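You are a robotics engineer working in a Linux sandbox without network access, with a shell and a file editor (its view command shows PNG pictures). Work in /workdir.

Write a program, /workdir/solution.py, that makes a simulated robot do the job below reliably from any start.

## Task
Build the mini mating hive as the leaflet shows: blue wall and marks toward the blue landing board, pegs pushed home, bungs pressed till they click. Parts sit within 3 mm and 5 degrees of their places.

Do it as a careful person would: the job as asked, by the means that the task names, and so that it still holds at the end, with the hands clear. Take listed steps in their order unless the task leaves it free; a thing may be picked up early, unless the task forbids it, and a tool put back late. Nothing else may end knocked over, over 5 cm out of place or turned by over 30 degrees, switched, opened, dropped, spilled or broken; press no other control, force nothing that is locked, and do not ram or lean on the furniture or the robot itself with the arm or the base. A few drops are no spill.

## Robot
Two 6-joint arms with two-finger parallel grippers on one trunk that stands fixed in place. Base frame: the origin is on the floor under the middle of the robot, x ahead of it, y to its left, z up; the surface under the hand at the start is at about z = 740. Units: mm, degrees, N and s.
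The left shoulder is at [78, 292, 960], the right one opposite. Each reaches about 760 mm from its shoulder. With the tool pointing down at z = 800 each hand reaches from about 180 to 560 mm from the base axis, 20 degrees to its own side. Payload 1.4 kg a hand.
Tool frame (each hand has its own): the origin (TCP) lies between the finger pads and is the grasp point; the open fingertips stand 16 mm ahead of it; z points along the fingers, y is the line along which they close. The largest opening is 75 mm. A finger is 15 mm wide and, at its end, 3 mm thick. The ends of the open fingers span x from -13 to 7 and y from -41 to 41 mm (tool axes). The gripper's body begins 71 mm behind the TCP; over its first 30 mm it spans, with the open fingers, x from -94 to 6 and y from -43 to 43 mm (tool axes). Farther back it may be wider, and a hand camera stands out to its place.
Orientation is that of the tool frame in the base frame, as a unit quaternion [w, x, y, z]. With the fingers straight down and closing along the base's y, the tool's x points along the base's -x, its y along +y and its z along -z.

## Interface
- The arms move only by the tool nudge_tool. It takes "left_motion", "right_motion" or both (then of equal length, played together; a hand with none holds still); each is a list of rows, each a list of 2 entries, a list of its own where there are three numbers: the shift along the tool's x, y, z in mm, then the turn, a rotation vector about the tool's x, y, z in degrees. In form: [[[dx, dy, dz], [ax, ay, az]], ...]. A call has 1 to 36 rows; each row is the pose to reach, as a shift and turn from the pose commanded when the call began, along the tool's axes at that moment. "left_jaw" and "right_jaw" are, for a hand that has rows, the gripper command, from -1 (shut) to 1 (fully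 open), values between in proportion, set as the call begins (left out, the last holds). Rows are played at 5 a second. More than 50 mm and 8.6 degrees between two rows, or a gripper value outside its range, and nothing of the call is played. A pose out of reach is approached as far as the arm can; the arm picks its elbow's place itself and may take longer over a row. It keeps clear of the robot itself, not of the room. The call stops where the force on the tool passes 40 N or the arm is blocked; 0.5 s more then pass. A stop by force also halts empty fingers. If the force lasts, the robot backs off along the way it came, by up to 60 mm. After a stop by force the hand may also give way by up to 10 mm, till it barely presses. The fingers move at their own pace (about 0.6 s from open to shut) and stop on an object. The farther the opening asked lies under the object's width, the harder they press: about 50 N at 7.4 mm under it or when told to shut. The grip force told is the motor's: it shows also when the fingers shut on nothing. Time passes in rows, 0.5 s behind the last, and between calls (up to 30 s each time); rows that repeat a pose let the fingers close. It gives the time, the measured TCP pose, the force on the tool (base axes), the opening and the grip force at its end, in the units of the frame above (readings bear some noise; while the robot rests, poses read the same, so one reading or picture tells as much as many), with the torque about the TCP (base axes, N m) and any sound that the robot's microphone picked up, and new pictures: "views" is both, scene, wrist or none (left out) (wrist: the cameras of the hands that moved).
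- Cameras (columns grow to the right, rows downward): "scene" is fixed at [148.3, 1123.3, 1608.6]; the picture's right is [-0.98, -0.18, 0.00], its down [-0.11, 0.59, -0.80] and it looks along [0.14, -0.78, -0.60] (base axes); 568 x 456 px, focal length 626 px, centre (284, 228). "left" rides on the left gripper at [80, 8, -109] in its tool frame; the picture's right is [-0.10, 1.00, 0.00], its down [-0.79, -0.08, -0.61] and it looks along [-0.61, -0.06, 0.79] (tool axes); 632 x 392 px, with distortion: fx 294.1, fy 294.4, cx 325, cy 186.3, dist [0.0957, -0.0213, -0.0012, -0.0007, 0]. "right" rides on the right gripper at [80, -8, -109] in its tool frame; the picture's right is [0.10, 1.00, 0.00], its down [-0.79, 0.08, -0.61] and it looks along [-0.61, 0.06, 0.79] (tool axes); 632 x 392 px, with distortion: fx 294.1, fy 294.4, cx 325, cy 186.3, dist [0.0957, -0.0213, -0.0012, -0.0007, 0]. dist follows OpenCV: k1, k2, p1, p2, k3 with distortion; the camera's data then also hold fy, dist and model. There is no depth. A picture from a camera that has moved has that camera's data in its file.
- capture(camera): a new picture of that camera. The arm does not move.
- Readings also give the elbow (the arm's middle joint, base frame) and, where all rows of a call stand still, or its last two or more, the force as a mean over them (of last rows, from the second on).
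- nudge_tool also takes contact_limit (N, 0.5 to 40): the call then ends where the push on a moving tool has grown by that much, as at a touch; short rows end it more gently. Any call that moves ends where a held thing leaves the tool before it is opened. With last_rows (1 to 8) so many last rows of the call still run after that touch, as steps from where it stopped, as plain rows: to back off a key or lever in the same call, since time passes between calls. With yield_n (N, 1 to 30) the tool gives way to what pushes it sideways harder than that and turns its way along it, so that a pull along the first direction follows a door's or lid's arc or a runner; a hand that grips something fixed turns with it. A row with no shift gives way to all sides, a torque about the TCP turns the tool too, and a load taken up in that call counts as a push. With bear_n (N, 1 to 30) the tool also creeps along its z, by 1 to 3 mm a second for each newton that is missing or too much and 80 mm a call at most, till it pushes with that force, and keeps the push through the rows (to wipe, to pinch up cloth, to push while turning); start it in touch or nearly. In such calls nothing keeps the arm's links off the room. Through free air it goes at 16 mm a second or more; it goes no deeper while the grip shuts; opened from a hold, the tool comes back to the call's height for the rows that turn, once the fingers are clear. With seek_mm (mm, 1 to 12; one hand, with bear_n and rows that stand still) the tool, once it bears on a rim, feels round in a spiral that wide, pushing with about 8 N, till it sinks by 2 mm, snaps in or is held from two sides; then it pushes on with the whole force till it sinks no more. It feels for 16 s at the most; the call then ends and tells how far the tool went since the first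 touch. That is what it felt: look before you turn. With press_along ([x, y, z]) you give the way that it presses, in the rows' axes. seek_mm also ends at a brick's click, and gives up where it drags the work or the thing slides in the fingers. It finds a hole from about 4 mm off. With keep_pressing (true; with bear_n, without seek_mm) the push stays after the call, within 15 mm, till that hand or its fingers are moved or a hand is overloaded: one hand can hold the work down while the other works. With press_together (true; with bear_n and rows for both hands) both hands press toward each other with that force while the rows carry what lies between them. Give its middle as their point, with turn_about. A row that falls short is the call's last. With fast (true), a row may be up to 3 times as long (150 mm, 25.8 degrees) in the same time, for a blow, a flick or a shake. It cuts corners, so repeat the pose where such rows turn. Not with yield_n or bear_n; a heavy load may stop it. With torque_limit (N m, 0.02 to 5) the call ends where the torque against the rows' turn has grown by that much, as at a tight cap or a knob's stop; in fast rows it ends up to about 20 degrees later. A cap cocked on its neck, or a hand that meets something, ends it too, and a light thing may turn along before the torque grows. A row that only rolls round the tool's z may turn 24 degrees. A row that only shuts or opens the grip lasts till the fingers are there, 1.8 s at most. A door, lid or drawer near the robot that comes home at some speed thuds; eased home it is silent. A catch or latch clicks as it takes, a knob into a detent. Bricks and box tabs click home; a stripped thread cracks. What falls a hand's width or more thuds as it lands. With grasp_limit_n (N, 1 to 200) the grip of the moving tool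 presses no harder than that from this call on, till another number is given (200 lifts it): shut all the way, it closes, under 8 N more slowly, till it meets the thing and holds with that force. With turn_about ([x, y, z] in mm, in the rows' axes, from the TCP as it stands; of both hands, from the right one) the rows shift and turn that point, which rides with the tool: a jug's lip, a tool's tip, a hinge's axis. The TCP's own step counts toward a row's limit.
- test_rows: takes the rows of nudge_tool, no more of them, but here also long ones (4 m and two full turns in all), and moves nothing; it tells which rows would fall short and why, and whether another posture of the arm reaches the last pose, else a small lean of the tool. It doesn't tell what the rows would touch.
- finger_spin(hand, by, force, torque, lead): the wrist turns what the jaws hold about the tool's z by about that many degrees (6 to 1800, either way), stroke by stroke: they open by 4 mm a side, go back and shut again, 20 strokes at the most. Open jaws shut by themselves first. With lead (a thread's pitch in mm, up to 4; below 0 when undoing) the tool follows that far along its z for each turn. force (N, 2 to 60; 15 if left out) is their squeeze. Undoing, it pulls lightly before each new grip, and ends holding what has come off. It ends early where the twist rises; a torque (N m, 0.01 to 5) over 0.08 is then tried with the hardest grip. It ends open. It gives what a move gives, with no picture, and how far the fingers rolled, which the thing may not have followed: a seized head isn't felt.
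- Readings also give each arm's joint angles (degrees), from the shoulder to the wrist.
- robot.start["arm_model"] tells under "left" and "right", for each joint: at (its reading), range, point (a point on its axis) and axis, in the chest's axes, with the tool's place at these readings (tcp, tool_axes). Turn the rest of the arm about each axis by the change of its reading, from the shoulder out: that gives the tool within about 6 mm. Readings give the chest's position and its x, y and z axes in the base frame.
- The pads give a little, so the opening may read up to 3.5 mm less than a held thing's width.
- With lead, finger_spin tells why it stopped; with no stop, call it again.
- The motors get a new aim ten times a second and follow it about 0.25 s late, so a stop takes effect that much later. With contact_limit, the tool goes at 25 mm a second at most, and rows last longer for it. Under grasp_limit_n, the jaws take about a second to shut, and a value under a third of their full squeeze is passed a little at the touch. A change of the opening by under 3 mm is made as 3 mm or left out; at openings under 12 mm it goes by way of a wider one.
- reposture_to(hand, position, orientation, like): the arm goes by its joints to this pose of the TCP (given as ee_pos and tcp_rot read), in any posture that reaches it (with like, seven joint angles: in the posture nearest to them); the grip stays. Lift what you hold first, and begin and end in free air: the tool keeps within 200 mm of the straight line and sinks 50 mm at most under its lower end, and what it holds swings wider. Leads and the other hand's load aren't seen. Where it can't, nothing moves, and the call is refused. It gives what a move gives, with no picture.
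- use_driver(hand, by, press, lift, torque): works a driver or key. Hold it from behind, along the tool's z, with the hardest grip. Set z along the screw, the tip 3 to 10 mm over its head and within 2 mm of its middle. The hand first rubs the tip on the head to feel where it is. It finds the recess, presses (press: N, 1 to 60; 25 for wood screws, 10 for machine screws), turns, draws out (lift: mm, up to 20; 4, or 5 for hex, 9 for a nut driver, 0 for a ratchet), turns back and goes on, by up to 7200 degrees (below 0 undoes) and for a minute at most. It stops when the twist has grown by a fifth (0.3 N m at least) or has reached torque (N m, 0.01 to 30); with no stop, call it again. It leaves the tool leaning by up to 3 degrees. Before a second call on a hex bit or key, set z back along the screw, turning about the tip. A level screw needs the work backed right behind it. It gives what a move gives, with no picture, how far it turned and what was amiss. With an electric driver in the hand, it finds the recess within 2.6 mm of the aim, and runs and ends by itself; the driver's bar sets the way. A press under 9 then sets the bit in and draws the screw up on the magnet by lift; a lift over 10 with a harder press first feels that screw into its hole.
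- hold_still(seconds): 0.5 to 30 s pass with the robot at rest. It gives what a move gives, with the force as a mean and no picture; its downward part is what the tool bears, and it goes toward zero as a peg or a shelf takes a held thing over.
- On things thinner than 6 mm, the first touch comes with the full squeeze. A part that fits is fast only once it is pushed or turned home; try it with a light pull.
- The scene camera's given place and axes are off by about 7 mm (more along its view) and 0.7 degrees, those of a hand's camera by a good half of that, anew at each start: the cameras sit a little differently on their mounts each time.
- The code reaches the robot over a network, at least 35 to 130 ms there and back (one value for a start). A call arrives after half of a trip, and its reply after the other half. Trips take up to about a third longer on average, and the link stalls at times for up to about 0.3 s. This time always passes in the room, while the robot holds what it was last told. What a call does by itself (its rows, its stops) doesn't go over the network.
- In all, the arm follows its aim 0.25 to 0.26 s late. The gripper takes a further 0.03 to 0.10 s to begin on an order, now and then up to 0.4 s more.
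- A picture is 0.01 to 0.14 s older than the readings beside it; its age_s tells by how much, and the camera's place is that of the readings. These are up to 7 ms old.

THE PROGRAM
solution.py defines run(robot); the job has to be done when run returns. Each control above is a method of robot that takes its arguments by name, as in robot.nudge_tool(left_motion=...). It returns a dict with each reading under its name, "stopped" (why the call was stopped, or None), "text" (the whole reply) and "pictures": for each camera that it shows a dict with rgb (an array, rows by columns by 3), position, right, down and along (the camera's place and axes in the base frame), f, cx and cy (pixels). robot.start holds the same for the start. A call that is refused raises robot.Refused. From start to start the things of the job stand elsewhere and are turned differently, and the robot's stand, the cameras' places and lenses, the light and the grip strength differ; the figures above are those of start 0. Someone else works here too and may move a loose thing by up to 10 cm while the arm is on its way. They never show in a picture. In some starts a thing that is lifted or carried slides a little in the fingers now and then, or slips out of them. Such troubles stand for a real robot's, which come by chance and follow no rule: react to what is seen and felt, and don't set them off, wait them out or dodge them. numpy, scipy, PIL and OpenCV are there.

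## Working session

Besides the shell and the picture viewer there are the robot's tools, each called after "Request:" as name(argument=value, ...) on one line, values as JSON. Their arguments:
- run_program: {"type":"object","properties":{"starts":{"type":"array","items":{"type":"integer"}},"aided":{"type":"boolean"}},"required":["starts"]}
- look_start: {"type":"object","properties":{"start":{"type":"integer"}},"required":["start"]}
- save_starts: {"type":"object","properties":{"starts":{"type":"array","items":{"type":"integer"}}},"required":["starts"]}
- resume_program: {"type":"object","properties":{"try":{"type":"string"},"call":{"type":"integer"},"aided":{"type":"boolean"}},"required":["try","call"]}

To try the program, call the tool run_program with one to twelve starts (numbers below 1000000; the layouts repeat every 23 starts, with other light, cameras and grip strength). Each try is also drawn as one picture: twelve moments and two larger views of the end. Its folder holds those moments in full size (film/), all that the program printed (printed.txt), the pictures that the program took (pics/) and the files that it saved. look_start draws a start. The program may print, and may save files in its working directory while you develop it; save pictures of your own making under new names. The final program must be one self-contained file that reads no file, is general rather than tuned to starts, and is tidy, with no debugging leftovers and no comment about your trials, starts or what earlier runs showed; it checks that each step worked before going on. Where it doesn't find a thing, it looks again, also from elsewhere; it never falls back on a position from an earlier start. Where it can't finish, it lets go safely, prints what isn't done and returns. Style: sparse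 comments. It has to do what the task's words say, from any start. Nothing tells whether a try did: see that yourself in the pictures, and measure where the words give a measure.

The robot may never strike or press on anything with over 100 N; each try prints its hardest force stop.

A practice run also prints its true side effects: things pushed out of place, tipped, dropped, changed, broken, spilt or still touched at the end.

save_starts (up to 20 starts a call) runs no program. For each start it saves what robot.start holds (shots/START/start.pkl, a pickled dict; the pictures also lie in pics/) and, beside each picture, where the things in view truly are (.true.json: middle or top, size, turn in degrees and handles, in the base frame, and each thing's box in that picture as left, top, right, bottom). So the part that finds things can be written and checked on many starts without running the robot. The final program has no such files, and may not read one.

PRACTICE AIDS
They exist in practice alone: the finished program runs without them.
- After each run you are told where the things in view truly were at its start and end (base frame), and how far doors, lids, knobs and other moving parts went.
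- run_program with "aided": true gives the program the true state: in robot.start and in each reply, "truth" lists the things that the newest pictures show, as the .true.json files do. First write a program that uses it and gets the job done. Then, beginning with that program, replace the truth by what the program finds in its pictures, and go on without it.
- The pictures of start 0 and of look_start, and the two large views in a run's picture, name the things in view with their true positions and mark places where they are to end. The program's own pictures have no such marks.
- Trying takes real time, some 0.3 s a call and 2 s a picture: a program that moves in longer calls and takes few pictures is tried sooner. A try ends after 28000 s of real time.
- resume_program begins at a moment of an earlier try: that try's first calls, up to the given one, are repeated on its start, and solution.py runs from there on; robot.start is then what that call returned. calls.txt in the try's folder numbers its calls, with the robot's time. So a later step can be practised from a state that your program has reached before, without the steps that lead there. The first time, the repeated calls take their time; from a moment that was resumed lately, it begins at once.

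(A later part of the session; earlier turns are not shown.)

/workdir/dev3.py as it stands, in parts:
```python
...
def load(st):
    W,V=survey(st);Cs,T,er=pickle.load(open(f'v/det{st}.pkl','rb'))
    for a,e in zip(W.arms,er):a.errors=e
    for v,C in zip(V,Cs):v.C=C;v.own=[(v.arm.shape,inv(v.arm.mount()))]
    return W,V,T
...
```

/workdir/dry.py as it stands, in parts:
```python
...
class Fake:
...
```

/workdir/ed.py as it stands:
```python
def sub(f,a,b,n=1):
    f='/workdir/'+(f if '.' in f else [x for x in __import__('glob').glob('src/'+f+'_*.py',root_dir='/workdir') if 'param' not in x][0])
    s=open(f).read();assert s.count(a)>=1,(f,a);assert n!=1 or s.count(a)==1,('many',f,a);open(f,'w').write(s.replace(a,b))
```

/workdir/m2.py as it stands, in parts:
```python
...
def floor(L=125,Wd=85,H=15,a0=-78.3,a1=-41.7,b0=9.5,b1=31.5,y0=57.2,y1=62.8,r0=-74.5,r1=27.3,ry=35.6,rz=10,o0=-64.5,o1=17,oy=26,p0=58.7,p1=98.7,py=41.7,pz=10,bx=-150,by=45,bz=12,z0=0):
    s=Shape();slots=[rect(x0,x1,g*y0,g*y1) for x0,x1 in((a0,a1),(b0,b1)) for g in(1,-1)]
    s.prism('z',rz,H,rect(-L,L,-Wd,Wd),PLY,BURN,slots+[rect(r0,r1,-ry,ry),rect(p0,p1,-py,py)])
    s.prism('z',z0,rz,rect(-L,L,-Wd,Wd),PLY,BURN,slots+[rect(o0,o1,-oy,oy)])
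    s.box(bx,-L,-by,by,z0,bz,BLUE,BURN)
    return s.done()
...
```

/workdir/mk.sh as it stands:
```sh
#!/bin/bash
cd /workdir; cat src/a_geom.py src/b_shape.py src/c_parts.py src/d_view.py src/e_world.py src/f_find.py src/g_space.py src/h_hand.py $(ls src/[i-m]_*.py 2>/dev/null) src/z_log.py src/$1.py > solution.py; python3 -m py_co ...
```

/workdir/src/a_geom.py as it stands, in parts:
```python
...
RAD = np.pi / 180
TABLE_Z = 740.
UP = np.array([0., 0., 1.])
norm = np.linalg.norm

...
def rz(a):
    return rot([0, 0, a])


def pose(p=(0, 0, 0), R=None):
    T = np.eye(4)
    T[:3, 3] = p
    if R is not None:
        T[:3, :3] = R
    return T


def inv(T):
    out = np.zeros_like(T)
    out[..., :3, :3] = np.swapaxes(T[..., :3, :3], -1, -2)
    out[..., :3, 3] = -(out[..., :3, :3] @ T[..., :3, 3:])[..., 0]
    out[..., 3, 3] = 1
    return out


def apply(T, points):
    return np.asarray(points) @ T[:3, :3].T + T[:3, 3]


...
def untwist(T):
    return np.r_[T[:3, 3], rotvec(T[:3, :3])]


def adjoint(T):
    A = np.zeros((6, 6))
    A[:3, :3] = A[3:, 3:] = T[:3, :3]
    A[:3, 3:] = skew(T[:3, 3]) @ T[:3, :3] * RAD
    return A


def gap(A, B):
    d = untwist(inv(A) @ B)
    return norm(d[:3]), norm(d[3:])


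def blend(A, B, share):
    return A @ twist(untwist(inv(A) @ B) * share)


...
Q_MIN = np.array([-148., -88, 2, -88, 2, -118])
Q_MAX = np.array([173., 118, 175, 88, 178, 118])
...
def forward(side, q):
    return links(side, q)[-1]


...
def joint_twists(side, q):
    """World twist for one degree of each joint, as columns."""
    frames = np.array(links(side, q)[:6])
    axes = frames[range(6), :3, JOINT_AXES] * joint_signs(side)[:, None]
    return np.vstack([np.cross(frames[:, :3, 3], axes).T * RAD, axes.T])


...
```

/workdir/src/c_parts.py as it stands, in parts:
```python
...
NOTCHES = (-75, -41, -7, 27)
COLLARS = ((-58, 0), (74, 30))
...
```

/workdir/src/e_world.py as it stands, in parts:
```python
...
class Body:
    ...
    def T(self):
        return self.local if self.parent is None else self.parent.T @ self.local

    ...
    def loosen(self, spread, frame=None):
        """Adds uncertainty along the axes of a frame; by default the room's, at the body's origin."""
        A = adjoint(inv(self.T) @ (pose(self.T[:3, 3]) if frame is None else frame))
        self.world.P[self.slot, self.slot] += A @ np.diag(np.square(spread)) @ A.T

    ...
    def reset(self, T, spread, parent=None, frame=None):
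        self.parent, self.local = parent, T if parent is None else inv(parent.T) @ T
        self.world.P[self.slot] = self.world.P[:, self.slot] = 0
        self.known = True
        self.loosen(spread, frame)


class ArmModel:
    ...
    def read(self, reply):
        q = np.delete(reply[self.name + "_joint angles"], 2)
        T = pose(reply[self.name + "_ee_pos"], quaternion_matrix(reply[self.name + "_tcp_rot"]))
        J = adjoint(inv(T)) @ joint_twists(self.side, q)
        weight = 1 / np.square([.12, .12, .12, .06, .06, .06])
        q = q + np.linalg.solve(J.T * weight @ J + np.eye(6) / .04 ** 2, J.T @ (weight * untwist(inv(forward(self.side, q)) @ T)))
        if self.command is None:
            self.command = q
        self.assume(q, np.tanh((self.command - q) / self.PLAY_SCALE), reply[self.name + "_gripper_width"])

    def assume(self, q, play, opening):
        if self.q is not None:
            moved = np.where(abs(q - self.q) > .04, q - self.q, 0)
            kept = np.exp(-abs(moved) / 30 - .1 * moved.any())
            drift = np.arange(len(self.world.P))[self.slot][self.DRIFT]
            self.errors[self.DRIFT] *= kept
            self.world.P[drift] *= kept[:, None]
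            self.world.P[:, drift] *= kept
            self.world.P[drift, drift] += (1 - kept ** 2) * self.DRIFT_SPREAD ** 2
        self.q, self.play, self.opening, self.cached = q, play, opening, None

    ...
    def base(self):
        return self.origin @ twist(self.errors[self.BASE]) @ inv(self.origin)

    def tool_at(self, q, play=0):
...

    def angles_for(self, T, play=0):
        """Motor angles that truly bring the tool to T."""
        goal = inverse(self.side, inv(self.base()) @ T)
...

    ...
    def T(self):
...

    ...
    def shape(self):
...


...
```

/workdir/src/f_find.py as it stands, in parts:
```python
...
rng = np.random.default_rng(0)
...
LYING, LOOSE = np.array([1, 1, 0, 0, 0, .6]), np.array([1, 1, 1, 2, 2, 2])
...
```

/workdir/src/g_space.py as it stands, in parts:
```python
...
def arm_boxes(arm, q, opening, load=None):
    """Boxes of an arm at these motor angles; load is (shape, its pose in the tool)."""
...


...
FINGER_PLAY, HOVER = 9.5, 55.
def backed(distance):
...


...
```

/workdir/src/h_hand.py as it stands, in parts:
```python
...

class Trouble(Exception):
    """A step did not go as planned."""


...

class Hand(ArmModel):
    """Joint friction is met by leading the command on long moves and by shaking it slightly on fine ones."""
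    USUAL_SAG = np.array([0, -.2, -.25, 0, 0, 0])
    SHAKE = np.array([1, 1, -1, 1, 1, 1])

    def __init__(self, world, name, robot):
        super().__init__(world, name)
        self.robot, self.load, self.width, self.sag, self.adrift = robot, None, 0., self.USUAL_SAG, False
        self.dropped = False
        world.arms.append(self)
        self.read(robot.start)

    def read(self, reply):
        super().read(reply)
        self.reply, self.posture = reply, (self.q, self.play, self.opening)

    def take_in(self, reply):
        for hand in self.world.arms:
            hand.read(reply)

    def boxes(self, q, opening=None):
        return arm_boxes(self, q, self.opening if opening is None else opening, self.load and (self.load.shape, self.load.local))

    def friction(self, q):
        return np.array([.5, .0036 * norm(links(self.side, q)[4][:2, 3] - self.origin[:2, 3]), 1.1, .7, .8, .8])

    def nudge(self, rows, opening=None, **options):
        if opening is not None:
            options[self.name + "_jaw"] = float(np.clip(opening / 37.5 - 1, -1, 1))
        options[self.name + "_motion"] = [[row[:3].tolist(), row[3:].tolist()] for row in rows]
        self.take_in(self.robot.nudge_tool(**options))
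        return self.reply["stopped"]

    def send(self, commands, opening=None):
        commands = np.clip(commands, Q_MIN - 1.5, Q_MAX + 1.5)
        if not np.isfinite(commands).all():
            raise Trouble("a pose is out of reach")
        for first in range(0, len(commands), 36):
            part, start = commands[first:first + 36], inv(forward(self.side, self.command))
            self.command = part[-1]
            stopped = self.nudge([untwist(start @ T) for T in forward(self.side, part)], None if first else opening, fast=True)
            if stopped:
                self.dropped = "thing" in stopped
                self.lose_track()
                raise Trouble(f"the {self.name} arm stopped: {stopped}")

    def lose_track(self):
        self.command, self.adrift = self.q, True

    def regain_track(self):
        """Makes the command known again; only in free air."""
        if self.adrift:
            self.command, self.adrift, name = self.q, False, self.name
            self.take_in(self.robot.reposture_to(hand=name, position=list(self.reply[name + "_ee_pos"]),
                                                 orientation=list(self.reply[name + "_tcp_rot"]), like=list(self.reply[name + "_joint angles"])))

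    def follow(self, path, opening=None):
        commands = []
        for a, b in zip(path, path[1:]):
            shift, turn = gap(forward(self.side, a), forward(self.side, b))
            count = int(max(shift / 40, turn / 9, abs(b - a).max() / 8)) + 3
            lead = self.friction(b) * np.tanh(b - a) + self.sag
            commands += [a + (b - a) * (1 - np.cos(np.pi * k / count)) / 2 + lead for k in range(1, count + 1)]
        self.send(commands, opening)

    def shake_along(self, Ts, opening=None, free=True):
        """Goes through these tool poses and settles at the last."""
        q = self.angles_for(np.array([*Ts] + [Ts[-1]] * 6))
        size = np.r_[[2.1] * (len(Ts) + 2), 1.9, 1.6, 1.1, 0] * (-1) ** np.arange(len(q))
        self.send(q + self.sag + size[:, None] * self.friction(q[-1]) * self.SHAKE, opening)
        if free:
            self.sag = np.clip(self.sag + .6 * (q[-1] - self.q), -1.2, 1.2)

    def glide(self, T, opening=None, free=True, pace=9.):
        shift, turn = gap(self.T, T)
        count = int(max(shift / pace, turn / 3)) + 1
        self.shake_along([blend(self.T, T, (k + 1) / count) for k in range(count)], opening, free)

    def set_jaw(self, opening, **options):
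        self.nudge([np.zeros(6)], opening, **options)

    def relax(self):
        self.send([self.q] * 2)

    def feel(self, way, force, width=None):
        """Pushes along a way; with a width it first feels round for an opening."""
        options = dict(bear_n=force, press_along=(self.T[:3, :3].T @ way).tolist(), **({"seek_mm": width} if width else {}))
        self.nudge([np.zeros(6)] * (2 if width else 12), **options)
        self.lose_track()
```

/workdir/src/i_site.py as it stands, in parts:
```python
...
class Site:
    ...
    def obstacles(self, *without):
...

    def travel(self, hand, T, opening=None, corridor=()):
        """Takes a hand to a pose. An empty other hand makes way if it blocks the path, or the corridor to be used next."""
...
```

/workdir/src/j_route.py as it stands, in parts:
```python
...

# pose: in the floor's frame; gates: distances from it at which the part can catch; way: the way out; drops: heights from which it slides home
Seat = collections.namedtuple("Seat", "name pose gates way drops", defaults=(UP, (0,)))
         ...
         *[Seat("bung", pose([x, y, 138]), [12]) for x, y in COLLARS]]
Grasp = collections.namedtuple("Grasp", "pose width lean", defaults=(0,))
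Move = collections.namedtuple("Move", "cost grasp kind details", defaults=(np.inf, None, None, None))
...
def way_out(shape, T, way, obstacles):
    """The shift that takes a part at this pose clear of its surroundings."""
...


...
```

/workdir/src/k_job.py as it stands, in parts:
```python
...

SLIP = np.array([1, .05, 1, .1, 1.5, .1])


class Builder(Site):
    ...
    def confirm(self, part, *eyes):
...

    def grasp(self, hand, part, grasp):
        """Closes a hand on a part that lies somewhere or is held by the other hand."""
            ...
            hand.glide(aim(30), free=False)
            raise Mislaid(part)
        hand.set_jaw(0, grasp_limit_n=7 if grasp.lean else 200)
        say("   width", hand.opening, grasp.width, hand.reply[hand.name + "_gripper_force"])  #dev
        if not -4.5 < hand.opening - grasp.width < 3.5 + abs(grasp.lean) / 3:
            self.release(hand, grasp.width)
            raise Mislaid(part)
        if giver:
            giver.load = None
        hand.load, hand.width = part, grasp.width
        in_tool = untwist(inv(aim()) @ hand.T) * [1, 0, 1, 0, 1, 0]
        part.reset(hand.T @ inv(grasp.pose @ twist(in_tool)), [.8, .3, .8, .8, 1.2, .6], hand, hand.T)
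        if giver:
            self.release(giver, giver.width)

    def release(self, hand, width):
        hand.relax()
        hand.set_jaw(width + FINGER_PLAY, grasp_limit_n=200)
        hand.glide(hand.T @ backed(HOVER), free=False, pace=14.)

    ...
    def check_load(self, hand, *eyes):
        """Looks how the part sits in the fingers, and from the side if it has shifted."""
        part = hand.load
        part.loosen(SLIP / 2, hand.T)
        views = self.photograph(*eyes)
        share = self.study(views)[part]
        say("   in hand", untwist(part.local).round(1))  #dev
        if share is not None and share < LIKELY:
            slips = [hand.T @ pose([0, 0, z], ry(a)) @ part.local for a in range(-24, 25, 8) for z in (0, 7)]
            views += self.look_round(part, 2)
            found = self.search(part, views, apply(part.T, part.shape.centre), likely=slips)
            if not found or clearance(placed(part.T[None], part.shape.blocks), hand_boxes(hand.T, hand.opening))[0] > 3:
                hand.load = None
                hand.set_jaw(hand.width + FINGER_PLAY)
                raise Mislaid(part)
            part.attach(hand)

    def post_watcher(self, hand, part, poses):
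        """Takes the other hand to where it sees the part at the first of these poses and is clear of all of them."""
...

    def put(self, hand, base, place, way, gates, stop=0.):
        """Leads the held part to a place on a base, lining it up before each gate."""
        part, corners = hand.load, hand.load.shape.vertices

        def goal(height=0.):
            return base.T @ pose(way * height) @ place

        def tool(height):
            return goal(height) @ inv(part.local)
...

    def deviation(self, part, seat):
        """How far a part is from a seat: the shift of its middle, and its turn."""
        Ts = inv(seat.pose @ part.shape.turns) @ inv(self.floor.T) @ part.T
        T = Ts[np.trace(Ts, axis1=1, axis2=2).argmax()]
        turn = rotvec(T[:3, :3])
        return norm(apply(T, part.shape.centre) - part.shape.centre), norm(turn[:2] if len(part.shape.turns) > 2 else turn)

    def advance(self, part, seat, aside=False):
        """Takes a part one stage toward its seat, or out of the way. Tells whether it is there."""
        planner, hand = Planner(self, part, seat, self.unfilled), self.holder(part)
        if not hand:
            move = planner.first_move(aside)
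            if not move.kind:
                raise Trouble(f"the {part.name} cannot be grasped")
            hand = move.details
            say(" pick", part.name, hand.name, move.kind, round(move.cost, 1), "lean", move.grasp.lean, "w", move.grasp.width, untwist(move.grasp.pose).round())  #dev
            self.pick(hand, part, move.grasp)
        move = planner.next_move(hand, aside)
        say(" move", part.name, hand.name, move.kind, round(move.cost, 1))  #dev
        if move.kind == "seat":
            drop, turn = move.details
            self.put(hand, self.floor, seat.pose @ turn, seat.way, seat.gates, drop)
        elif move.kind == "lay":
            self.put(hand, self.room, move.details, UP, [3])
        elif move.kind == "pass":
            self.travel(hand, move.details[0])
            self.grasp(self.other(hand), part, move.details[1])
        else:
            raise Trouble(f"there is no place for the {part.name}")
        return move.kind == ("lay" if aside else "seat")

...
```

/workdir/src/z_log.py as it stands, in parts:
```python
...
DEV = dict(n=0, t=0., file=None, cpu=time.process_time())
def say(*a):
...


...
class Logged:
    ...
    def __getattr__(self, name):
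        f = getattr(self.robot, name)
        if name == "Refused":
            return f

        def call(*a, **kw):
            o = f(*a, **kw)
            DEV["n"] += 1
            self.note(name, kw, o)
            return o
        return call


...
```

```bash
cd /workdir
python3 - <<'E'
import re
s=open('src/h_hand.py').read()
head=s[:s.index('class Hand(ArmModel)')]
body='''class Hand(ArmModel):
    """A joint slides when its command leads it by its friction, and rests when the command is on it. The friction is learnt on the way."""
    STIFFNESS = np.array([80, 80, 80, 10, 10, 10]) * RAD * 1000
    EXTRA_LAG = np.array([.1, 0, 0, .45, .4, .45])
    SCATTER = np.array([.8, .8, .8, .08, .08, .08])

    def __init__(self, world, name, robot):
        super().__init__(world, name)
        self.robot, self.load, self.width, self.adrift, self.dropped = robot, None, 0., False, False
        self.learnt, self.doubt = np.r_[np.ones(6), np.zeros(7)], np.diag(np.r_[[.13] * 6, [.06] * 6, 0] ** 2)
        world.arms.append(self)
        self.read(robot.start)

    def read(self, reply):
        super().read(reply)
        self.reply, self.posture = reply, (self.q, self.play, self.opening)

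    def take_in(self, reply):
        for hand in self.world.arms:
            hand.read(reply)

    def carry(self, part, width=0.):
        self.load, self.width = part, width or self.width
        self.doubt[12] = self.doubt[:, 12] = 0
        self.learnt[12] = part.shape.weight if part else 0
        self.doubt[12, 12] = (self.learnt[12] / 2) ** 2

    def boxes(self, q, opening=None):
        return arm_boxes(self, q, self.opening if opening is None else opening, self.load and (self.load.shape, self.load.local))

    def motion(self, q, points):
        """How points of the tool frame move for one degree of each joint."""
        twists, points = joint_twists(self.side, q), apply(forward(self.side, q), np.reshape(points, (-1, 3)))
        return twists[:3] + np.cross(twists[3:].T, points[:, None]).transpose(0, 2, 1) * RAD

    def give(self, q, point, force):
        """The lead of the commands that makes a point of the tool push with this force."""
        return force @ self.motion(q, point)[0] / RAD / self.STIFFNESS

    def lead(self, q, ways):
        """The lead that slides the joints these ways, and how it depends on what is learnt."""
        lever = self.motion(q, [-44, 0, -136])[0, 2] / RAD / 1000
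        friction = [.68, .14, .8, .89, .89, .84] + abs(lever) * [0, 4.28, 1.37, 2.26, 2, 0]
        weight = self.give(q, apply(self.load.local, self.load.shape.centre), UP) if self.load else np.zeros(6)
        terms = np.c_[np.diag(ways * friction), np.eye(6), weight]
        return terms @ self.learnt + lever * [0, .61, .76, .45, .5, 0], terms

    def scatter(self, q):
        """Covariance of where the sliding joints end up."""
        J = np.linalg.inv(adjoint(inv(forward(self.side, q))) @ joint_twists(self.side, q)) * self.SCATTER
        return J @ J.T + .07 ** 2 * np.eye(6)

    def nudge(self, rows, opening=None, **options):
        if opening is not None:
            options[self.name + "_jaw"] = float(np.clip(opening / 37.5 - 1, -1, 1))
        options[self.name + "_motion"] = [[row[:3].tolist(), row[3:].tolist()] for row in rows]
        self.take_in(self.robot.nudge_tool(**options))
        return self.reply["stopped"]

    def send(self, commands, opening=None):
        commands = np.clip(commands, Q_MIN - 1.5, Q_MAX + 1.5)
        if not np.isfinite(commands).all():
            raise Trouble("a pose is out of reach")
        for first in range(0, len(commands), 36):
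            part, before = commands[first:first + 36], self.command
            self.command = part[-1]
            try:
                stopped = self.nudge([untwist(inv(forward(self.side, before)) @ T) for T in forward(self.side, part)], None if first else opening, fast=True)
            except self.robot.Refused as reason:
                self.command = before
                raise Trouble(f"the {self.name} arm refused a move: {reason}")
            if stopped:
                self.dropped = "thing" in stopped
                self.lose_track()
                raise Trouble(f"the {self.name} arm stopped: {stopped}")

    def lose_track(self):
        self.command, self.adrift = self.q, True

    def regain_track(self):
        """Makes the command known again; only in free air."""
        if self.adrift:
            self.command, self.adrift, name = self.q, False, self.name
            self.take_in(self.robot.reposture_to(hand=name, position=list(self.reply[name + "_ee_pos"]),
                                                 orientation=list(self.reply[name + "_tcp_rot"]), like=list(self.reply[name + "_joint angles"])))

    def drive(self, path, opening=None, free=False, extra=0):
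        """Goes through these postures, one a row. Joints that would hardly move are left at rest."""
        path = np.vstack([self.link, path])
        if not np.isfinite(path).all():
            raise Trouble("a pose is out of reach")
        path = np.where(np.ptp(path, axis=0) > .06, path, path[0])
        steps = np.diff(np.vstack([path[0], path, path[-1]]), axis=0)
        ways = np.sign(np.where(steps[:-1] != 0, steps[:-1], steps[1:]))
        commands = path + [self.lead(q, way)[0] for q, way in zip(path, ways)] + extra
        commands[1:-1] += self.EXTRA_LAG * (steps[1:-2] + steps[2:-1]) / 2
        self.send(np.vstack([commands, commands[-1]]), opening)
        slid = (ways[-1] != 0) & (ways[-1] * (path[-1] - path[max(len(path) - 4, 0)]) > .15)
        if free and slid.any():
            H, miss = self.lead(path[-1], ways[-1])[1][slid], (path[-1] - self.link)[slid]
            self.doubt += np.diag(np.r_[[.015] * 12, 0] ** 2)
            precision = np.linalg.inv(H @ self.doubt @ H.T + self.scatter(path[-1])[np.ix_(slid, slid)])
            gain = self.doubt @ H.T @ precision / max(1, miss @ precision @ miss / 10)
            self.learnt, self.doubt = self.learnt + gain @ miss, self.doubt - gain @ H @ self.doubt

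    def follow(self, path, opening=None):
        rows = []
        for a, b in zip(path, path[1:]):
            shift, turn = gap(forward(self.side, a), forward(self.side, b))
            rows += [a + (b - a) * share for share in eased(int(max(shift / 40, turn / 9, abs(b - a).max() / 8)) + 3)]
        self.drive(rows, opening)

    def line(self, start, T):
        """Postures that take the tool straight from a posture to a pose."""
        begin = self.tool_at(start)
        shift, turn = gap(begin, T)
        shares = eased(int(np.sqrt(max(shift, 3 * turn))) + 1)
        path = self.angles_for(np.array([blend(begin, T, share) for share in shares]))
        return path + np.outer(1 - shares, start - self.angles_for(begin))

    def glide(self, T, opening=None, free=True):
        self.drive(self.line(self.link, T), opening, free)

    def aim(self, points, goals, weights, usual):
        """Trims the light joints until one heavy joint alone would bring points of the tool to their goals. Gives that joint's step."""
        for tries in range(9):
            A, b = (weights @ self.motion(self.link, points)).reshape(-1, 6), ((goals - apply(self.T, points)) @ weights.T).ravel()
            main = abs(A[2::3, :2].sum(0)).argmax()
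            along = A[2::3, main] / (A[2::3, main] @ A[2::3, main])
            step = np.eye(6)[main] * (along @ b[2::3])
            A, b = A - np.outer(A[:, main], along @ A[2::3]), b - A @ step
            miss = abs(b.reshape(-1, 3)).max()
            say("      aim", abs(b.reshape(-1, 3)).max(0).round(1), (usual - self.link - step).round(1))  #dev
            if miss < 1 + max(tries - 4, 0) / 4 or tries == 8:
                return step
            options, scatter = [], self.scatter(self.link)
            for chosen in itertools.product((False, True), repeat=6):
                chosen = np.array(chosen)
                if chosen.any() and not chosen[main]:
                    B, stray = A[:, chosen] / np.sqrt(len(points)), (usual - self.link)[chosen]
                    change = np.linalg.solve(B.T @ B + np.eye(len(stray)) / 2, B.T @ b / np.sqrt(len(points)) + stray / 2)
                    cost = ((b - A[:, chosen] @ change) ** 2).sum() / len(points) + np.trace(B @ scatter[np.ix_(chosen, chosen)] @ B.T) / 2
                    cost += (((stray - change) ** 2).sum() - (stray ** 2).sum()) / 2
                    options.append((cost + 9 * (abs(change).min() < .07), np.eye(6)[:, chosen] @ change))
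            self.drive([self.link + min(options, key=lambda option: option[0])[1] * share for share in (.7, 1)], free=True)

    def set_jaw(self, opening, **options):
        self.nudge([np.zeros(6)], opening, **options)

    def relax(self):
        self.send([self.link + self.lead(self.link, np.zeros(6))[0]])
'''
head=head.replace('''class Trouble''','''def eased(count):
    return (1 - np.cos(np.pi * np.arange(1, count + 1) / count)) / 2


class Trouble''',1)
open('src/h_hand.py','w').write(head+body)
from ed import sub
sub('e','''        if self.command is None:
            self.command = q
        self.assume(q, np.tanh((self.command - q) / self.PLAY_SCALE), reply[self.name + "_gripper_width"])
''','''        if self.command is None:
            self.command = self.q = q
        least, most = (np.tanh((self.command - q + stray) / self.PLAY_SCALE) for stray in (-.2, .2))
        self.assume(q, np.clip((self.link - q) / self.errors[self.PLAY], least, most), reply[self.name + "_gripper_width"])

    @property
    def link(self):
        """The readings less the play in the gears."""
        return self.q + self.errors[self.PLAY] * self.play
''')
sub('e','''        if self.q is not None:
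            moved = np.where(abs(q - self.q) > .04, q - self.q, 0)
            kept = np.exp(-abs(moved) / 30 - .1 * moved.any())
            drift = np.arange(len(self.world.P))[self.slot][self.DRIFT]
            self.errors[self.DRIFT] *= kept
            self.world.P[drift] *= kept[:, None]
            self.world.P[:, drift] *= kept
            self.world.P[drift, drift] += (1 - kept ** 2) * self.DRIFT_SPREAD ** 2
''','''        moved = np.maximum(abs(q + self.errors[self.PLAY] * play - self.link) - .04, 0)
        kept = np.exp(-moved / 30 - .05 * min(moved.max(), 2))
        drift = np.arange(len(self.world.P))[self.slot][self.DRIFT]
        self.errors[self.DRIFT] *= kept
        self.world.P[drift] *= kept[:, None]
        self.world.P[:, drift] *= kept
        self.world.P[drift, drift] += (1 - kept ** 2) * self.DRIFT_SPREAD ** 2
''')
E
sed -n 60,118p src/b_shape.py; cat src/t9.py; sed -n 110,213p src/i_site.py
```

```text
        return self

    def grip(self, axes, *bounds):
        """The last block, or one with these bounds, can be pinched along these axes."""
        self.grips += [("xyz".index(axis), extent(*bounds) if bounds else self.blocks[-1]) for axis in axes]
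        return self

    def box(self, x0, x1, y0, y1, z0, z1, cap, side=None):
        return self.prism("z", z0, z1, rect(x0, x1, y0, y1), cap, side).block(x0, x1, y0, y1, z0, z1)

    def mark(self, axis, height, sign, points, colour):
        loop = self.add_loop(points, height, axis)
        face = self.add_face([loop], sign * UP[AXIS_ORDER[axis]], colour, .2)
        self.edges += [(loop[i - 1], loop[i], face, face) for i in range(len(loop))]
        return self

    def done(self, turns=(0,)):
        """The shape looks the same after these turns about its z."""
        self.turns = np.array([pose(R=rz(a)) for a in turns])
        self.vertices, self.edges, self.blocks = np.array(self.vertices), np.array(self.edges), np.array(self.blocks)
        self.normals, self.colours, self.lifts = (np.array([f[k] for f in self.faces], float) for k in (1, 2, 3))
        self.anchors = self.vertices[[f[0][0][0] for f in self.faces]]
        self.corners = np.concatenate([f[0][0] for f in self.faces])
        self.first_corners = np.cumsum([0] + [len(f[0][0]) for f in self.faces[:-1]])
        a, b = self.edges[:, 2], self.edges[:, 3]
        self.rounded = ((self.normals[a] * self.normals[b]).sum(1) > .9) & (a != b)
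        self.centre = (self.vertices.min(0) + self.vertices.max(0)) / 2
        self.radius = norm(self.vertices - self.centre, axis=1).max()
        self.weight_centre = np.average(self.blocks[:, :3], 0, self.blocks[:, 3:].prod(1))
        return self

    def rests(self):
        """Poses in which it lies on the table, each with the angle at which it would tip, steadiest first."""
        hull, found = ConvexHull(self.vertices), []
        for down, offset in zip(hull.equations[:, :3], hull.equations[:, 3]):
            if all(T[2, :3] @ down > -.995 for T, _ in found):
                R = Rotation.align_vectors([-UP], [down])[0].as_matrix()
                foot = (self.vertices[self.vertices @ down + offset > -.3] - self.weight_centre) @ R.T
                margin = cv2.pointPolygonTest(cv2.convexHull(foot[:, :2].astype(np.float32)), (0, 0), True)
                found.append((pose((TABLE_Z - offset) * UP - R @ self.weight_centre * [1, 1, 0], R), heading([-foot[0, 2], margin])))
        return sorted([rest for rest in found if rest[1] > 5], key=lambda rest: -rest[1])


TABLE, DARK = (128, 82, 55), (45, 43, 44)
# z, back x, inner y, outer y
FINGER = [(16, -5.8, 0, 3.1), (-8.3, -24, 0, 6.8), (-37.2, -50.9, 2, 18.6), (-48.8, -80, 2.5, 23.5), (-62.4, -88, 2.5, 23.6)]


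def gripper_shape(side, opening):
    shape, half = Shape(outline_only=True), opening / 2
    for sign in (1, -1):
        cuts = [rect(6.5, back, sign * (half + inner), sign * (half + outer)) for _, back, inner, outer in FINGER]
        for k in range(len(FINGER) - 1):
            shape.prism("z", FINGER[k + 1][0], FINGER[k][0], cuts[k + 1], DARK, top=cuts[k])
    shape.box(-6.5, 6.5, side * (half - 35.1), side * (half + 23.6), -69.7, -62.9, DARK)
    shape.box(-60, 6.5, side * (half + 2.5), side * (half + 23.6), -69.7, -62.4, DARK)
    return shape.box(-85, -3, -38.6, 38.6, -100, -68.5, DARK).done()


RESUME, LAST = None, 16
def run(robot):
    state = RESUME and pickle.load(open(RESUME, "rb"))
    B = Builder(Logged(robot))
    try:
        if state:
            load_state(B, state)
        else:
            B.survey(); checkpoint(B)
        if len(B.unfilled) == len(SEATS):
            B.clear_site(); checkpoint(B)
        while B.unfilled and len(SEATS) - len(B.unfilled) < LAST:
            B.fill(B.unfilled[0]); checkpoint(B)
    except Exception as e:
        say(traceback.format_exc()); print(repr(e))
    print("seated", len(B.seated), "cpu", round(time.process_time()))
        """Pictures from several sides of where a part was last known to be."""
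        views, places = [], []
        for _ in range(count):
            holders = [hand for hand in self.hands if hand.load]
            hand, T = self.lookout([h for h in self.hands if not h.load], [(part.shape, part.T)] + self.scenery(part) + [(h.shape, h.T) for h in holders],
                                   places + [h.camera()[:3, 3] for h in holders], [h.boxes(h.q) for h in holders])
            if hand:
                self.travel(hand, T)
                views += self.photograph(hand)
                places.append(hand.camera()[:3, 3])
        return views

    def look_over(self):
        """Pictures of the whole table."""
        views = []
        for hand in [h for h in self.hands if not h.load]:
            self.park(self.other(hand))
            for x, y, yaw, pitch in OVERVIEW:
                T = pose([x, y * hand.side, 965], facing(yaw * hand.side, pitch))
                q = hand.angles_for(T[None])
                if np.isfinite(q).all() and clearance(hand.boxes(q), self.obstacles())[0] > 15:
                    self.travel(hand, T)
                    views += self.photograph(hand)
        return views

    def calibrate(self, view):
        """Ties a hand's camera to the floor of the hive, if the view shows it."""
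        world, floor, before = self.world, self.floor, self.world.snapshot()
        found = Finder(world, [view], [floor]).search([(floor.shape, np.eye(4))], np.array([150, -300, 755.]), (800, 500, 755),
                                                      ON_TABLE @ pose(R=rz(-90)), 8., turn=60)
        for _, T in distinct(found, floor.shape, 3):
            if not floor.known:
                floor.reset(T, LYING * [99, 99, 0, 0, 0, 30])
            world.constrain(adjoint(inv(floor.T)) @ (floor.jacobian() - view.arm.jacobian(True)), untwist(inv(floor.T) @ T), [7, 7, 40, 9, 9, 3])
            if world.observe(view.arm, view, [floor]).get(floor, [0])[0] > .7:
                return True
            world.restore(before)
        return False

    def search(self, body, views, around=None, usual=None, **hints):
        """Looks for a body in these views, all over the table or around a point."""
        low = np.r_[np.maximum(self.outline.min(0) - 30, (100, -650)), TABLE_Z + 1]
        high = np.r_[np.minimum(self.outline.max(0), (860, 720)), TABLE_Z + (105 if body.shape.radius < 70 and not self.floor_built() else 175)]
        if around is not None:
            low[:2], high[:2] = around[:2] - 115 - body.shape.radius, around[:2] + 115 + body.shape.radius
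        self.certainty[body] = locate(self.world, body, views, low, high, usual, **hints)
        self.world.recall()
        say("  search", body.name, round(self.certainty[body], 2), around is not None, body.T[:3, 3].round(), rotvec(body.T[:3, :3]).round())  #dev
        return self.certainty[body] > LIKELY

    def floor_built(self):
        return any(part.parent is self.floor for part in self.parts)

    def survey(self):
        for hand in self.hands:
            self.samples[hand] = View(self.robot.start["pictures"][hand.name])
            self.world.find_fingers(hand, self.samples[hand])
        self.take_stock(self.look_over())

    def take_stock(self, views):
        world = self.world
        for hand in self.hands:
            middle = self.floor.T[:3, 3] if self.floor.known else [440, 80, TABLE_Z]
            if not any(self.calibrate(view) for view in best_views(world, middle, views) if view.arm is hand):
                raise Trouble("the floor of the hive was not found")
        self.study(best_views(world, self.floor.T[:3, 3], views)[:8])
        self.outline = Finder(world, views).table_outline()
        self.room.shape = room_shape(self.outline)
        self.search(self.wall_rack, views, None, ON_TABLE, contents=[(wall, pose([0, 33.2 * k, 10])) for k, wall in enumerate(self.parts[:5])])
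        self.search(self.frame_rack, views, None, ON_TABLE, contents=[(frame, pose([0, 38 * k, 10])) for k, frame in enumerate(self.named("frame"))])
        for part in self.named("lid") + self.named("cover"):
            self.search(part, views, None, ON_TABLE)
        self.study(views)
        found = Finder(world, views).search([(self.leaflet.shape, np.eye(4))], np.array([self.floor.T[0, 3] + 60, -650, 725]), np.array([1000, 720, 830]),
                                            ON_TABLE @ pose(R=rz(-90) @ rx(-33)), 8., turn=25)
        world.restore(max(trials(world, [(self.leaflet, np.eye(4))], distinct(found, self.leaflet.shape, 4), views, LYING * 3), key=lambda result: result[0])[2])
        for body in self.parts[11:14] + [self.small_rack]:
            self.search(body, views, None, ON_TABLE)
        for slide, y in zip(self.parts[14:16], (-20, 26)):
            self.search(slide, views, likely=[self.small_rack.T @ pose([0, y, 10], rz(a)) for a in HALF_TURN])
        for part in self.parts[16:]:
            self.search(part, views)
        for part in self.parts[9:]:
            if self.certainty[part] < .55:
                self.search(part, views, None, None if part.shape.radius < 55 else ON_TABLE, likely=[part.T])
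        self.study(views)

    def find(self, part):
        """Looks for a part again: close to where it was, then all over the table."""
        say(" find", part.name)  #dev
        last = part.T
        part.reset(last, LOOSE * 3)
        usual = pose([0, 0, last[2, 3]], last[:3, :3])
        views = self.look_round(part, 4)
        part.known = False
        self.study(views)
        if self.search(part, views, apply(last, part.shape.centre), usual, likely=[last]):
            return
        part.known = False
        more = self.look_over()
        self.study(more)
        if not self.search(part, views + more, None, usual):
            part.known = False
            raise Trouble(f"the {part.name} was not found")
```

```bash
cd /workdir && python3 - <<'E'
from ed import sub
sub('b','''        self.weight_centre = np.average(self.blocks[:, :3], 0, self.blocks[:, 3:].prod(1))
''','''        weights = 8 * self.blocks[:, 3:].prod(1) * NEWTON_PER_MM3
        self.weight, self.weight_centre = weights.sum(), np.average(self.blocks[:, :3], 0, weights)
''')
sub('a','TABLE_Z = 740.\n','TABLE_Z = 740.\nNEWTON_PER_MM3 = 6e-6\n')
sub('h','self.load.shape.centre','self.load.shape.weight_centre')
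s=open('src/j_route.py').read()
a,b=s.index('# pose: in the floor'),s.index('Grasp = collections')
s=s[:a]+'''# pose: in the floor's frame; gates: distances from it at which the part can catch; slack: how far it may be off there, along and across the hive;
# way: the way out; drops: heights from which it slides home
Seat = collections.namedtuple("Seat", "name pose gates slack way drops", defaults=(UP, (0,)))
SEATS = [Seat("screen", pose([-24, 0, 10]), [5], (.55, .55)),
         *[Seat("long wall", pose([0, y, 1]), [14], (1.5, .3)) for y in (60, -60)],
         Seat("blue wall", pose([-102.5, 0, 15], rz(-90)), [100, 50], (1.5, 1.5)),
         Seat("green wall", pose([102.5, 0, 15], rz(90)), [100, 50], (1.5, 1.5)),
         Seat("partition", pose([54.5, 0, 15], rz(90)), [100, 50], (1.5, 1.5)),
         Seat("cup", pose([78.5, 0, 10], rz(90)), [128, 105, 5], (1, 1.5)),
         Seat("ladder", pose([78.5, 0, 12], rz(90)), [126, 95], (.9, 1.2)),
         *[Seat("frame", pose([x, 0, 37.5], rz(90)), [78, 13], (1.2, 2.5)) for x in NOTCHES],
         Seat("yellow slide", pose([-107.5, 0, 15], rz(-90)), [50], (.6, 2), UP, (0, 14, 28)),
         Seat("white slide", pose([107.5, 0, 15], rz(90)), [50], (.6, 2), UP, (0, 14, 28)),
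         Seat("cover", pose([0, 0, 115]), [23], (.5, 1.5)),
         Seat("lid", pose([0, 0, 118]), [20], (.5, 1.5)),
         *[Seat("peg", pose([105 * s, 0, 123], rz(90 + 90 * s)), [23.5], (.6, 1.5), np.array([s, 0, 0])) for s in (-1, 1)],
         *[Seat("bung", pose([x, y, 138]), [12], (1, 1)) for x, y in COLLARS]]
'''+s[b:]
open('src/j_route.py','w').write(s)
s=open('src/k_job.py').read()
a,b=s.index('    def put(self'),s.index('    def deviation')
s=s[:a]+'''    def put(self, hand, base, seat, stop=0.):
        """Leads the held part to a seat on a base, lining it up before each gate."""
        part, way, corners = hand.load, seat.way, hand.load.shape.vertices
        axes = np.array([np.cross([0, 1, 0], way), [0, 1, 0], way])
        depths = apply(seat.pose, corners) @ way

        def goal(height=0., aside=(0, 0)):
            return base.T @ pose(np.r_[aside, height] @ axes) @ seat.pose

        def tool(*where):
            return goal(*where) @ inv(part.local)

        def level():
            return ((apply(part.T, corners) - apply(goal(), corners)) @ base.T[:3, :3] @ way).max()

        def report(word):  #dev
            say("   " + word, round(level(), 1), untwist(inv(base.T @ pose(seat.pose[:3, 3])) @ part.T @ inv(pose(R=seat.pose[:3, :3]))).round(2), "floor", self.floor.T[:3, 3].round(1))  #dev

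        def line_up(gate, aside):
            front = corners[(depths < depths.min() + 4.5) | (gate < seat.gates[0])]
            weights = axes @ base.T[:3, :3].T / np.r_[seat.slack, 1.5][:, None]
            for _ in range(3):
                self.check_load(hand, *eyes)
                report("line")  #dev
                before = hand.link
                step = hand.aim(apply(part.local, front), apply(goal(gate, aside), front), weights, hand.angles_for(tool(gate, aside)))
                if abs(hand.link - before).max() < .15:
                    break
            return step

        def enter(gate):
            for aside in RETRIES * seat.slack:
                hand.glide(tool(gate + 4.5, aside), free=gate == seat.gates[0] and level() > gate + 9)
                step = line_up(gate, aside)
                arc = hand.link + np.outer([.3, .65, 1, 1], step * (1 + 1.5 / max(level() - gate, 2)))
                hand.drive(np.vstack([arc, hand.line(arc[-1], tool(max(gate - 7, stop - 2)))]))
                report("entered")  #dev
                if level() < gate - 2.5:
                    return
            raise Trouble(f"the {part.name} does not go in")

        out = way_out(part.shape, goal(), base.T[:3, :3] @ way, self.obstacles(part))
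        hover = pose(out) @ goal()
        self.travel(hand, hover @ inv(part.local))
        part.loosen(SLIP * 2, hand.T)
        base.loosen(LYING * 2 * (base is self.floor))
        eyes = self.post_watcher(hand, part, np.array([goal(seat.gates[0] + 3), hover, goal(seat.gates[0] / 2), goal(stop)])) if seat.gates else [hand]
        self.check_load(hand, *eyes)
        for gate in seat.gates:
            enter(gate)
        for depth in (1.5, 4, 7, 10):
            if level() > stop + 1:
                hand.glide(tool(stop - depth), free=False)
                report("lowered")  #dev
        if level() > stop + 2.5:
            raise Trouble(f"the {part.name} is stuck")
        hand.relax()
        hand.set_jaw(hand.width + FINGER_PLAY)
        hand.carry(None)
        part.reset(goal(), [1.2, 1.2, 1 + stop / 4, 1, 1, 1.5], base)
        hand.glide(hand.T @ backed(HOVER))
        base.loosen(LYING * (base is self.floor))
        self.confirm(part, *eyes)

'''+s[b:]
s=s.replace("SLIP = np.array([1, .05, 1, .1, 1.5, .1])\n","SLIP = np.array([1, .05, 1, .1, 1.5, .1])\nRETRIES = np.array([(0, 0), (0, 0), (0, 1.5), (0, -1.5), (1.5, 0), (-1.5, 0)])\n")
s=s.replace("self.put(hand, self.floor, seat.pose @ turn, seat.way, seat.gates, drop)","self.put(hand, self.floor, seat._replace(pose=seat.pose @ turn), drop)")
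s=s.replace("self.put(hand, self.room, move.details, UP, [3])","self.put(hand, self.room, Seat(part.name, move.details, [], None))")
s=s.replace("giver.load = None","giver.carry(None)").replace("hand.load, hand.width = part, grasp.width","hand.carry(part, grasp.width)").replace("hand.load = None","hand.carry(None)")
s=s.replace("hand.glide(hand.T @ backed(HOVER), free=False, pace=14.)","hand.glide(hand.T @ backed(HOVER))")
open('src/k_job.py','w').write(s)
sub('z','''        if name == "Refused":
            return f
''','''        if name == "Refused":
            return f
''')
E
grep -n "Refused" src/*.py | head; grep -n "Hand\.\|shake\|follow" dry.py
```

```text
src/h_hand.py:86:            except self.robot.Refused as reason:
src/z_log.py:34:        if name == "Refused":
14:Hand.nudge=nudge
17:Hand.follow=fol
18:Hand.relax=lambda s:None
19:Hand.feel=lambda s,*a,**k:None
```

```bash
cd /workdir && cat dry.py
```

```text
import os,sys;os.environ['OPENBLAS_NUM_THREADS']='1'
exec(open('dev3.py').read())
import glob
for f in sorted(glob.glob('src/[i-m]_*.py'))+['src/z_log.py']:exec(compile(open(f).read(),f,'exec'))
NAMES='room leaflet floor wall_rack frame_rack small_rack blue green orange long0 long1 frame0 frame1 frame2 frame3 lid cover cup ladder screen yellow white bung0 bung1 peg0 peg1'.split()
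class Fake:
    def __init__(s,st):s.start=start(st)
def nudge(self,rows,opening=None,**k):
    DEV['n']+=1;DEV['t']+=.5+.2*len(rows)
    for r in rows:pass
    if opening is not None:self.jawcmd=opening
    q=self.command-self.sag
    self.assume(q,np.zeros(6),self.opening if opening is None else (opening or self.expect));self.posture=(self.q,self.play,self.opening);self.reply={**self.reply,'stopped':None}
Hand.nudge=nudge
def fol(self,path,opening=None):
    t=sum(int(max(gap(forward(self.side,a),forward(self.side,b))[0]/40,abs(b-a).max()/8))+3 for a,b in zip(path,path[1:]));self.command=path[-1]+self.sag;self.nudge([0]*t,opening)
Hand.follow=fol
Hand.relax=lambda s:None
Hand.feel=lambda s,*a,**k:None
class Dry(Builder):
    def photograph(s,*h):DEV['t']+=.7;DEV['pics']=DEV.get('pics',0)+len(h);return []
    def study(s,v):return collections.defaultdict(lambda:.9)
    def search(s,b,*a,**k):b.known=True;return True
    def grasp(s,hand,part,g):hand.expect=g.width;return super().grasp(hand,part,g)
def dry(st):
    W,V,T=load(st);B=Dry(Fake(st));DEV.update(file=None,path=f'v/dry{st}.txt',n=0,t=0,pics=0)
    for h,a in zip(B.hands,W.arms):h.errors=a.errors;h.cached=None;B.samples[h]=V[0 if h.side>0 else 1]
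    for b,n in zip(B.world.bodies,NAMES):b.reset(T[n],LOOSE);B.certainty[b]=1
    fn=f'v/outline{st}.pkl'
    if not os.path.exists(fn):pickle.dump(Finder(W,V).table_outline(),open(fn,'wb'))
    B.outline=pickle.load(open(fn,'rb'));B.room.shape=room_shape(B.outline);return B
if __name__=='__main__':
  for st in map(int,sys.argv[1:]):
    B=dry(st);t=time.time()
    try:B.clear_site()
    except Trouble as e:say('FAIL',e)
    for seat in SEATS:
        try:B.fill(seat)
        except Trouble as e:
            say('FAIL',e);p=B.choose(seat)
            for h in B.hands:h.load=None
            p.reset(B.floor.T@seat.pose,LOOSE,B.floor);B.seated[p]=B.unfilled.pop(0)
    out=[]
    for l in open(f'v/dry{st}.txt'):
        w=l.split()[2:]
        if w[0]=='aside':out.append('ASIDE')
        if w[0]=='pick':i=w.index('lean');out.append(f"{w[1][:3]}:{w[i-3][0].upper()}{float(w[i-1]):.0f}"+(f"/{w[i+1]}" if w[i+1]!='0' else ''))
        if w[0]=='move' and w[-2]!='seat':out[-1]+='>'+w[-2]
        if w[0]=='TROUBLE':out.append('T('+l.split("('")[-1][4:-3][:28]+')')
        if w[0]=='FAIL':out.append('**FAIL')
    print(st,f"cpu{time.time()-t:.0f} t{DEV['t']:.0f} pics{DEV['pics']}",' '.join(k+(f'x{n}' if n>1 else '') for k,g in itertools.groupby(out) for n in [len(list(g))]),flush=True)
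```

```bash
cd /workdir && python3 - <<'E'
s=open('dry.py').read()
a,b=s.index('def nudge'),s.index('class Dry')
s=s[:a]+'''class Refused(Exception):pass
Fake.Refused=Refused
def nudge(self,rows,opening=None,**k):
    DEV['n']+=1;DEV['t']+=.6+.2*len(rows)
    self.assume(self.q,np.zeros(6),self.opening if opening is None else (opening or self.expect));self.posture=(self.q,self.play,self.opening);self.reply={**self.reply,'stopped':None}
def send(self,commands,opening=None):
    if not np.isfinite(commands).all():raise Trouble('a pose is out of reach')
    q=self.link;n=np.linalg.cholesky(self.scatter(q))@rng.normal(size=6)*NOISE;z=self.lead(q,np.zeros(6))[0]
    for c in commands:
        z=self.lead(c,np.zeros(6))[0];b=self.lead(c,np.ones(6))[0]-z;q=np.clip(q,c+n-z-b,c+n-z+b)
    self.command=commands[-1];self.assume(q,np.zeros(6),self.opening);self.nudge(commands,opening)
NOISE=.7
Hand.nudge=nudge;Hand.send=send
'''+s[b:]
s=s.replace("h.load=None","h.carry(None)")
open('dry.py','w').write(s)
E
python3 dry.py 0 4; sed -n 1,60p v/dry4.txt
```

```text
0 cpu25 t924 pics245 ASIDE bun:L8>lay scr:L1 lon:L1x2 blu:L1 gre:L2 par:L1 cup:R3 lad:R2 fra:R2x3 fra:R5/8 yel:L4 whi:L10>pass cov:L2 lid:L1 peg:L6/8 peg:L10>pass bun:L0 bun:L1
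4 cpu28 t909 pics233 ASIDE bun:R25>lay scr:L1 lon:L5/8 lon:L4/-8 blu:L1 gre:L9/-14 par:L1 cup:R3 lad:R2 fra:R3 fra:R2x2 fra:R1 yel:L2 whi:R2 cov:L2 lid:L1 peg:L1 peg:R2 bun:L1 bun:R8>pass
   0     0 aside bung
   0     0  pick bung right lay 25.4 lean 0 w 33.0 [ -2.   3.  -8.   0.   0. -54.]
   4    14    at grasp [ 0.  -0.3 -0.2  0.1 -0.  -0.1]
   5    14    width 33.0 33.0 0.0
   6    17    in hand [ 4.1  0.   8.1  0.   0.  54. ]
   6    17  move bung right lay 24.5
   7    23    in hand [ 4.1  0.   8.1  0.   0.  54. ]
   8    25    lowered -1.9 [ 0.2   0.59 -1.96 -0.03 -0.04  0.11] floor [464.1  17.8 740. ]
  11    30  deviation [555.3 180. ] [ 532.7   93.2 -123.8  104.7  146.4   -0. ]
  11    30  pick screen left seat 1.0 lean 0 w 7.6 [  15.   -0.   23. -178.    0.   23.]
  14    40    at grasp [-0.7 -0.1 -0.3  0.  -0.   0.2]
  15    41    width 7.6 7.6 0.0
  16    44    in hand [  -7.5   -0.    26.6 -178.5    0.    23.6]
  16    44  move screen left seat 0.1
  18    54    in hand [  -7.5   -0.    26.6 -178.5    0.    23.6]
  19    57    in hand [  -7.5   -0.    26.6 -178.5    0.    23.6]
  19    57    line 9.4 [-0.36  0.52  9.38  0.07  0.03  0.08] floor [464.1  17.8 740. ]
  19    57       aim [2.4 2.2 0.3] [ 0.1 -0.1  0.3 -0.7 -0.1 -0. ]
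  20    58       aim [0.3 0.3 0.1] [ 0.1  0.  -0.   0.   0.2 -0. ]
  20    59    in hand [  -7.5   -0.    26.6 -178.5    0.    23.6]
  20    59    line 8.8 [ 0.84  1.12  8.3   0.26 -0.34  0.05] floor [464.1  17.8 740. ]
  20    59       aim [0.3 0.3 0.1] [ 0.1  0.  -0.   0.   0.2 -0. ]
  21    61    entered -0.9 [ 0.23 -0.41 -0.97  0.03 -0.09 -0.02] floor [464.1  17.8 740. ]
  24    66  deviation [0. 0.] [ -0.  -0.   0.   0.   0. 180.]
  24    66  pick long wall left seat 5.4 lean 8 w 5.0 [  6.   0. 108. 178.   0.  23.]
  27    78    at grasp [ 0.5 -0.2  0.5  0.1 -0.  -0.1]
  28    78    width 5.0 5.0 0.0
  30    82    width 5.0
  30    82    in hand [ -34.6    0.   102.4 -178.5    0.   -23.5]
  30    82  move long wall left seat 0.7
  32    90    in hand [ -34.6    0.   102.4 -178.5    0.   -23.5]
  33    93    in hand [ -34.6    0.   102.4 -178.5    0.   -23.5]
  33    93    line 19.4 [ 0.89  0.33 19.33  0.05 -0.03 -0.04] floor [464.1  17.8 740. ]
  33    93       aim [0.1 5.2 0.1] [-0.1 -0.6  1.2 -1.1  0.  -0. ]
  34    94       aim [1.2 2.2 0.4] [-0.1 -0.6  1.2 -1.1 -0.5  0.2]
  35    96       aim [1.8 0.1 0.6] [-0.1 -0.5  1.2 -1.1 -0.7 -0. ]
  36    97       aim [1.6 0.5 0.5] [-0.1 -0.5  1.2 -1.1 -0.6 -0. ]
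  37    99       aim [0.1 1.9 0.1] [-0.1  0.1 -0.2  0.2 -0.2 -0. ]
  38   100       aim [0.1 1.3 0.1] [-0.1  0.1 -0.2  0.2 -0.1 -0. ]
  39   101       aim [0.5 0.2 0. ] [-0.1  0.1 -0.2  0.2  0.  -0. ]
  39   102    in hand [ -34.6    0.   102.4 -178.5    0.   -23.5]
  39   102    line 13.2 [ 0.65 -0.33 13.14 -0.01 -0.03 -0.06] floor [464.1  17.8 740. ]
  39   102       aim [0.5 0.2 0. ] [-0.1  0.1 -0.2  0.2  0.  -0. ]
  40   104    entered 8.1 [ 0.93  0.44  8.05 -0.02 -0.02 -0.06] floor [464.1  17.8 740. ]
  41   106    lowered -0.3 [ 0.69  0.07 -0.41  0.03 -0.04 -0.06] floor [464.1  17.8 740. ]
  44   111  deviation [0. 0.] [ 0. -0.  0.  0.  0.  0.]
  44   111  pick long wall left seat 4.3 lean -8 w 5.0 [ -0.   0. 101.   0. 180.   0.]
  47   124    at grasp [-0.8 -0.3  0.4 -0.1  0.   0.1]
  48   125    width 5.0 5.0 0.0
  50   128    width 5.0
  50   129    in hand [  0.7   0.  100.6  -0.  180.    0. ]
  50   129  move long wall left seat 0.0
  53   142    in hand [  0.7   0.  100.6  -0.  180.    0. ]
  54   144    in hand [  0.7   0.  100.6  -0.  180.    0. ]
  54   144    line 18.5 [ 1.16  0.84 18.23  0.13 -0.11  0.02] floor [464.1  17.8 740. ]
  54   144       aim [0.1 2.2 0.2] [-0.  -0.5  0.9 -0.8 -0.  -0. ]
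  55   146       aim [0.2 1.5 0.2] [-0.  -0.5  0.9 -0.8 -0.1  0.1]
  56   147       aim [0.5 0.4 0.3] [-0.  -0.5  0.9 -0.8 -0.2  0.1]
  56   148    in hand [  0.7   0.  100.6  -0.  180.    0. ]
  56   148    line 18.4 [ 0.6   1.43 18.32  0.24  0.01 -0.09] floor [464.1  17.8 740. ]
```

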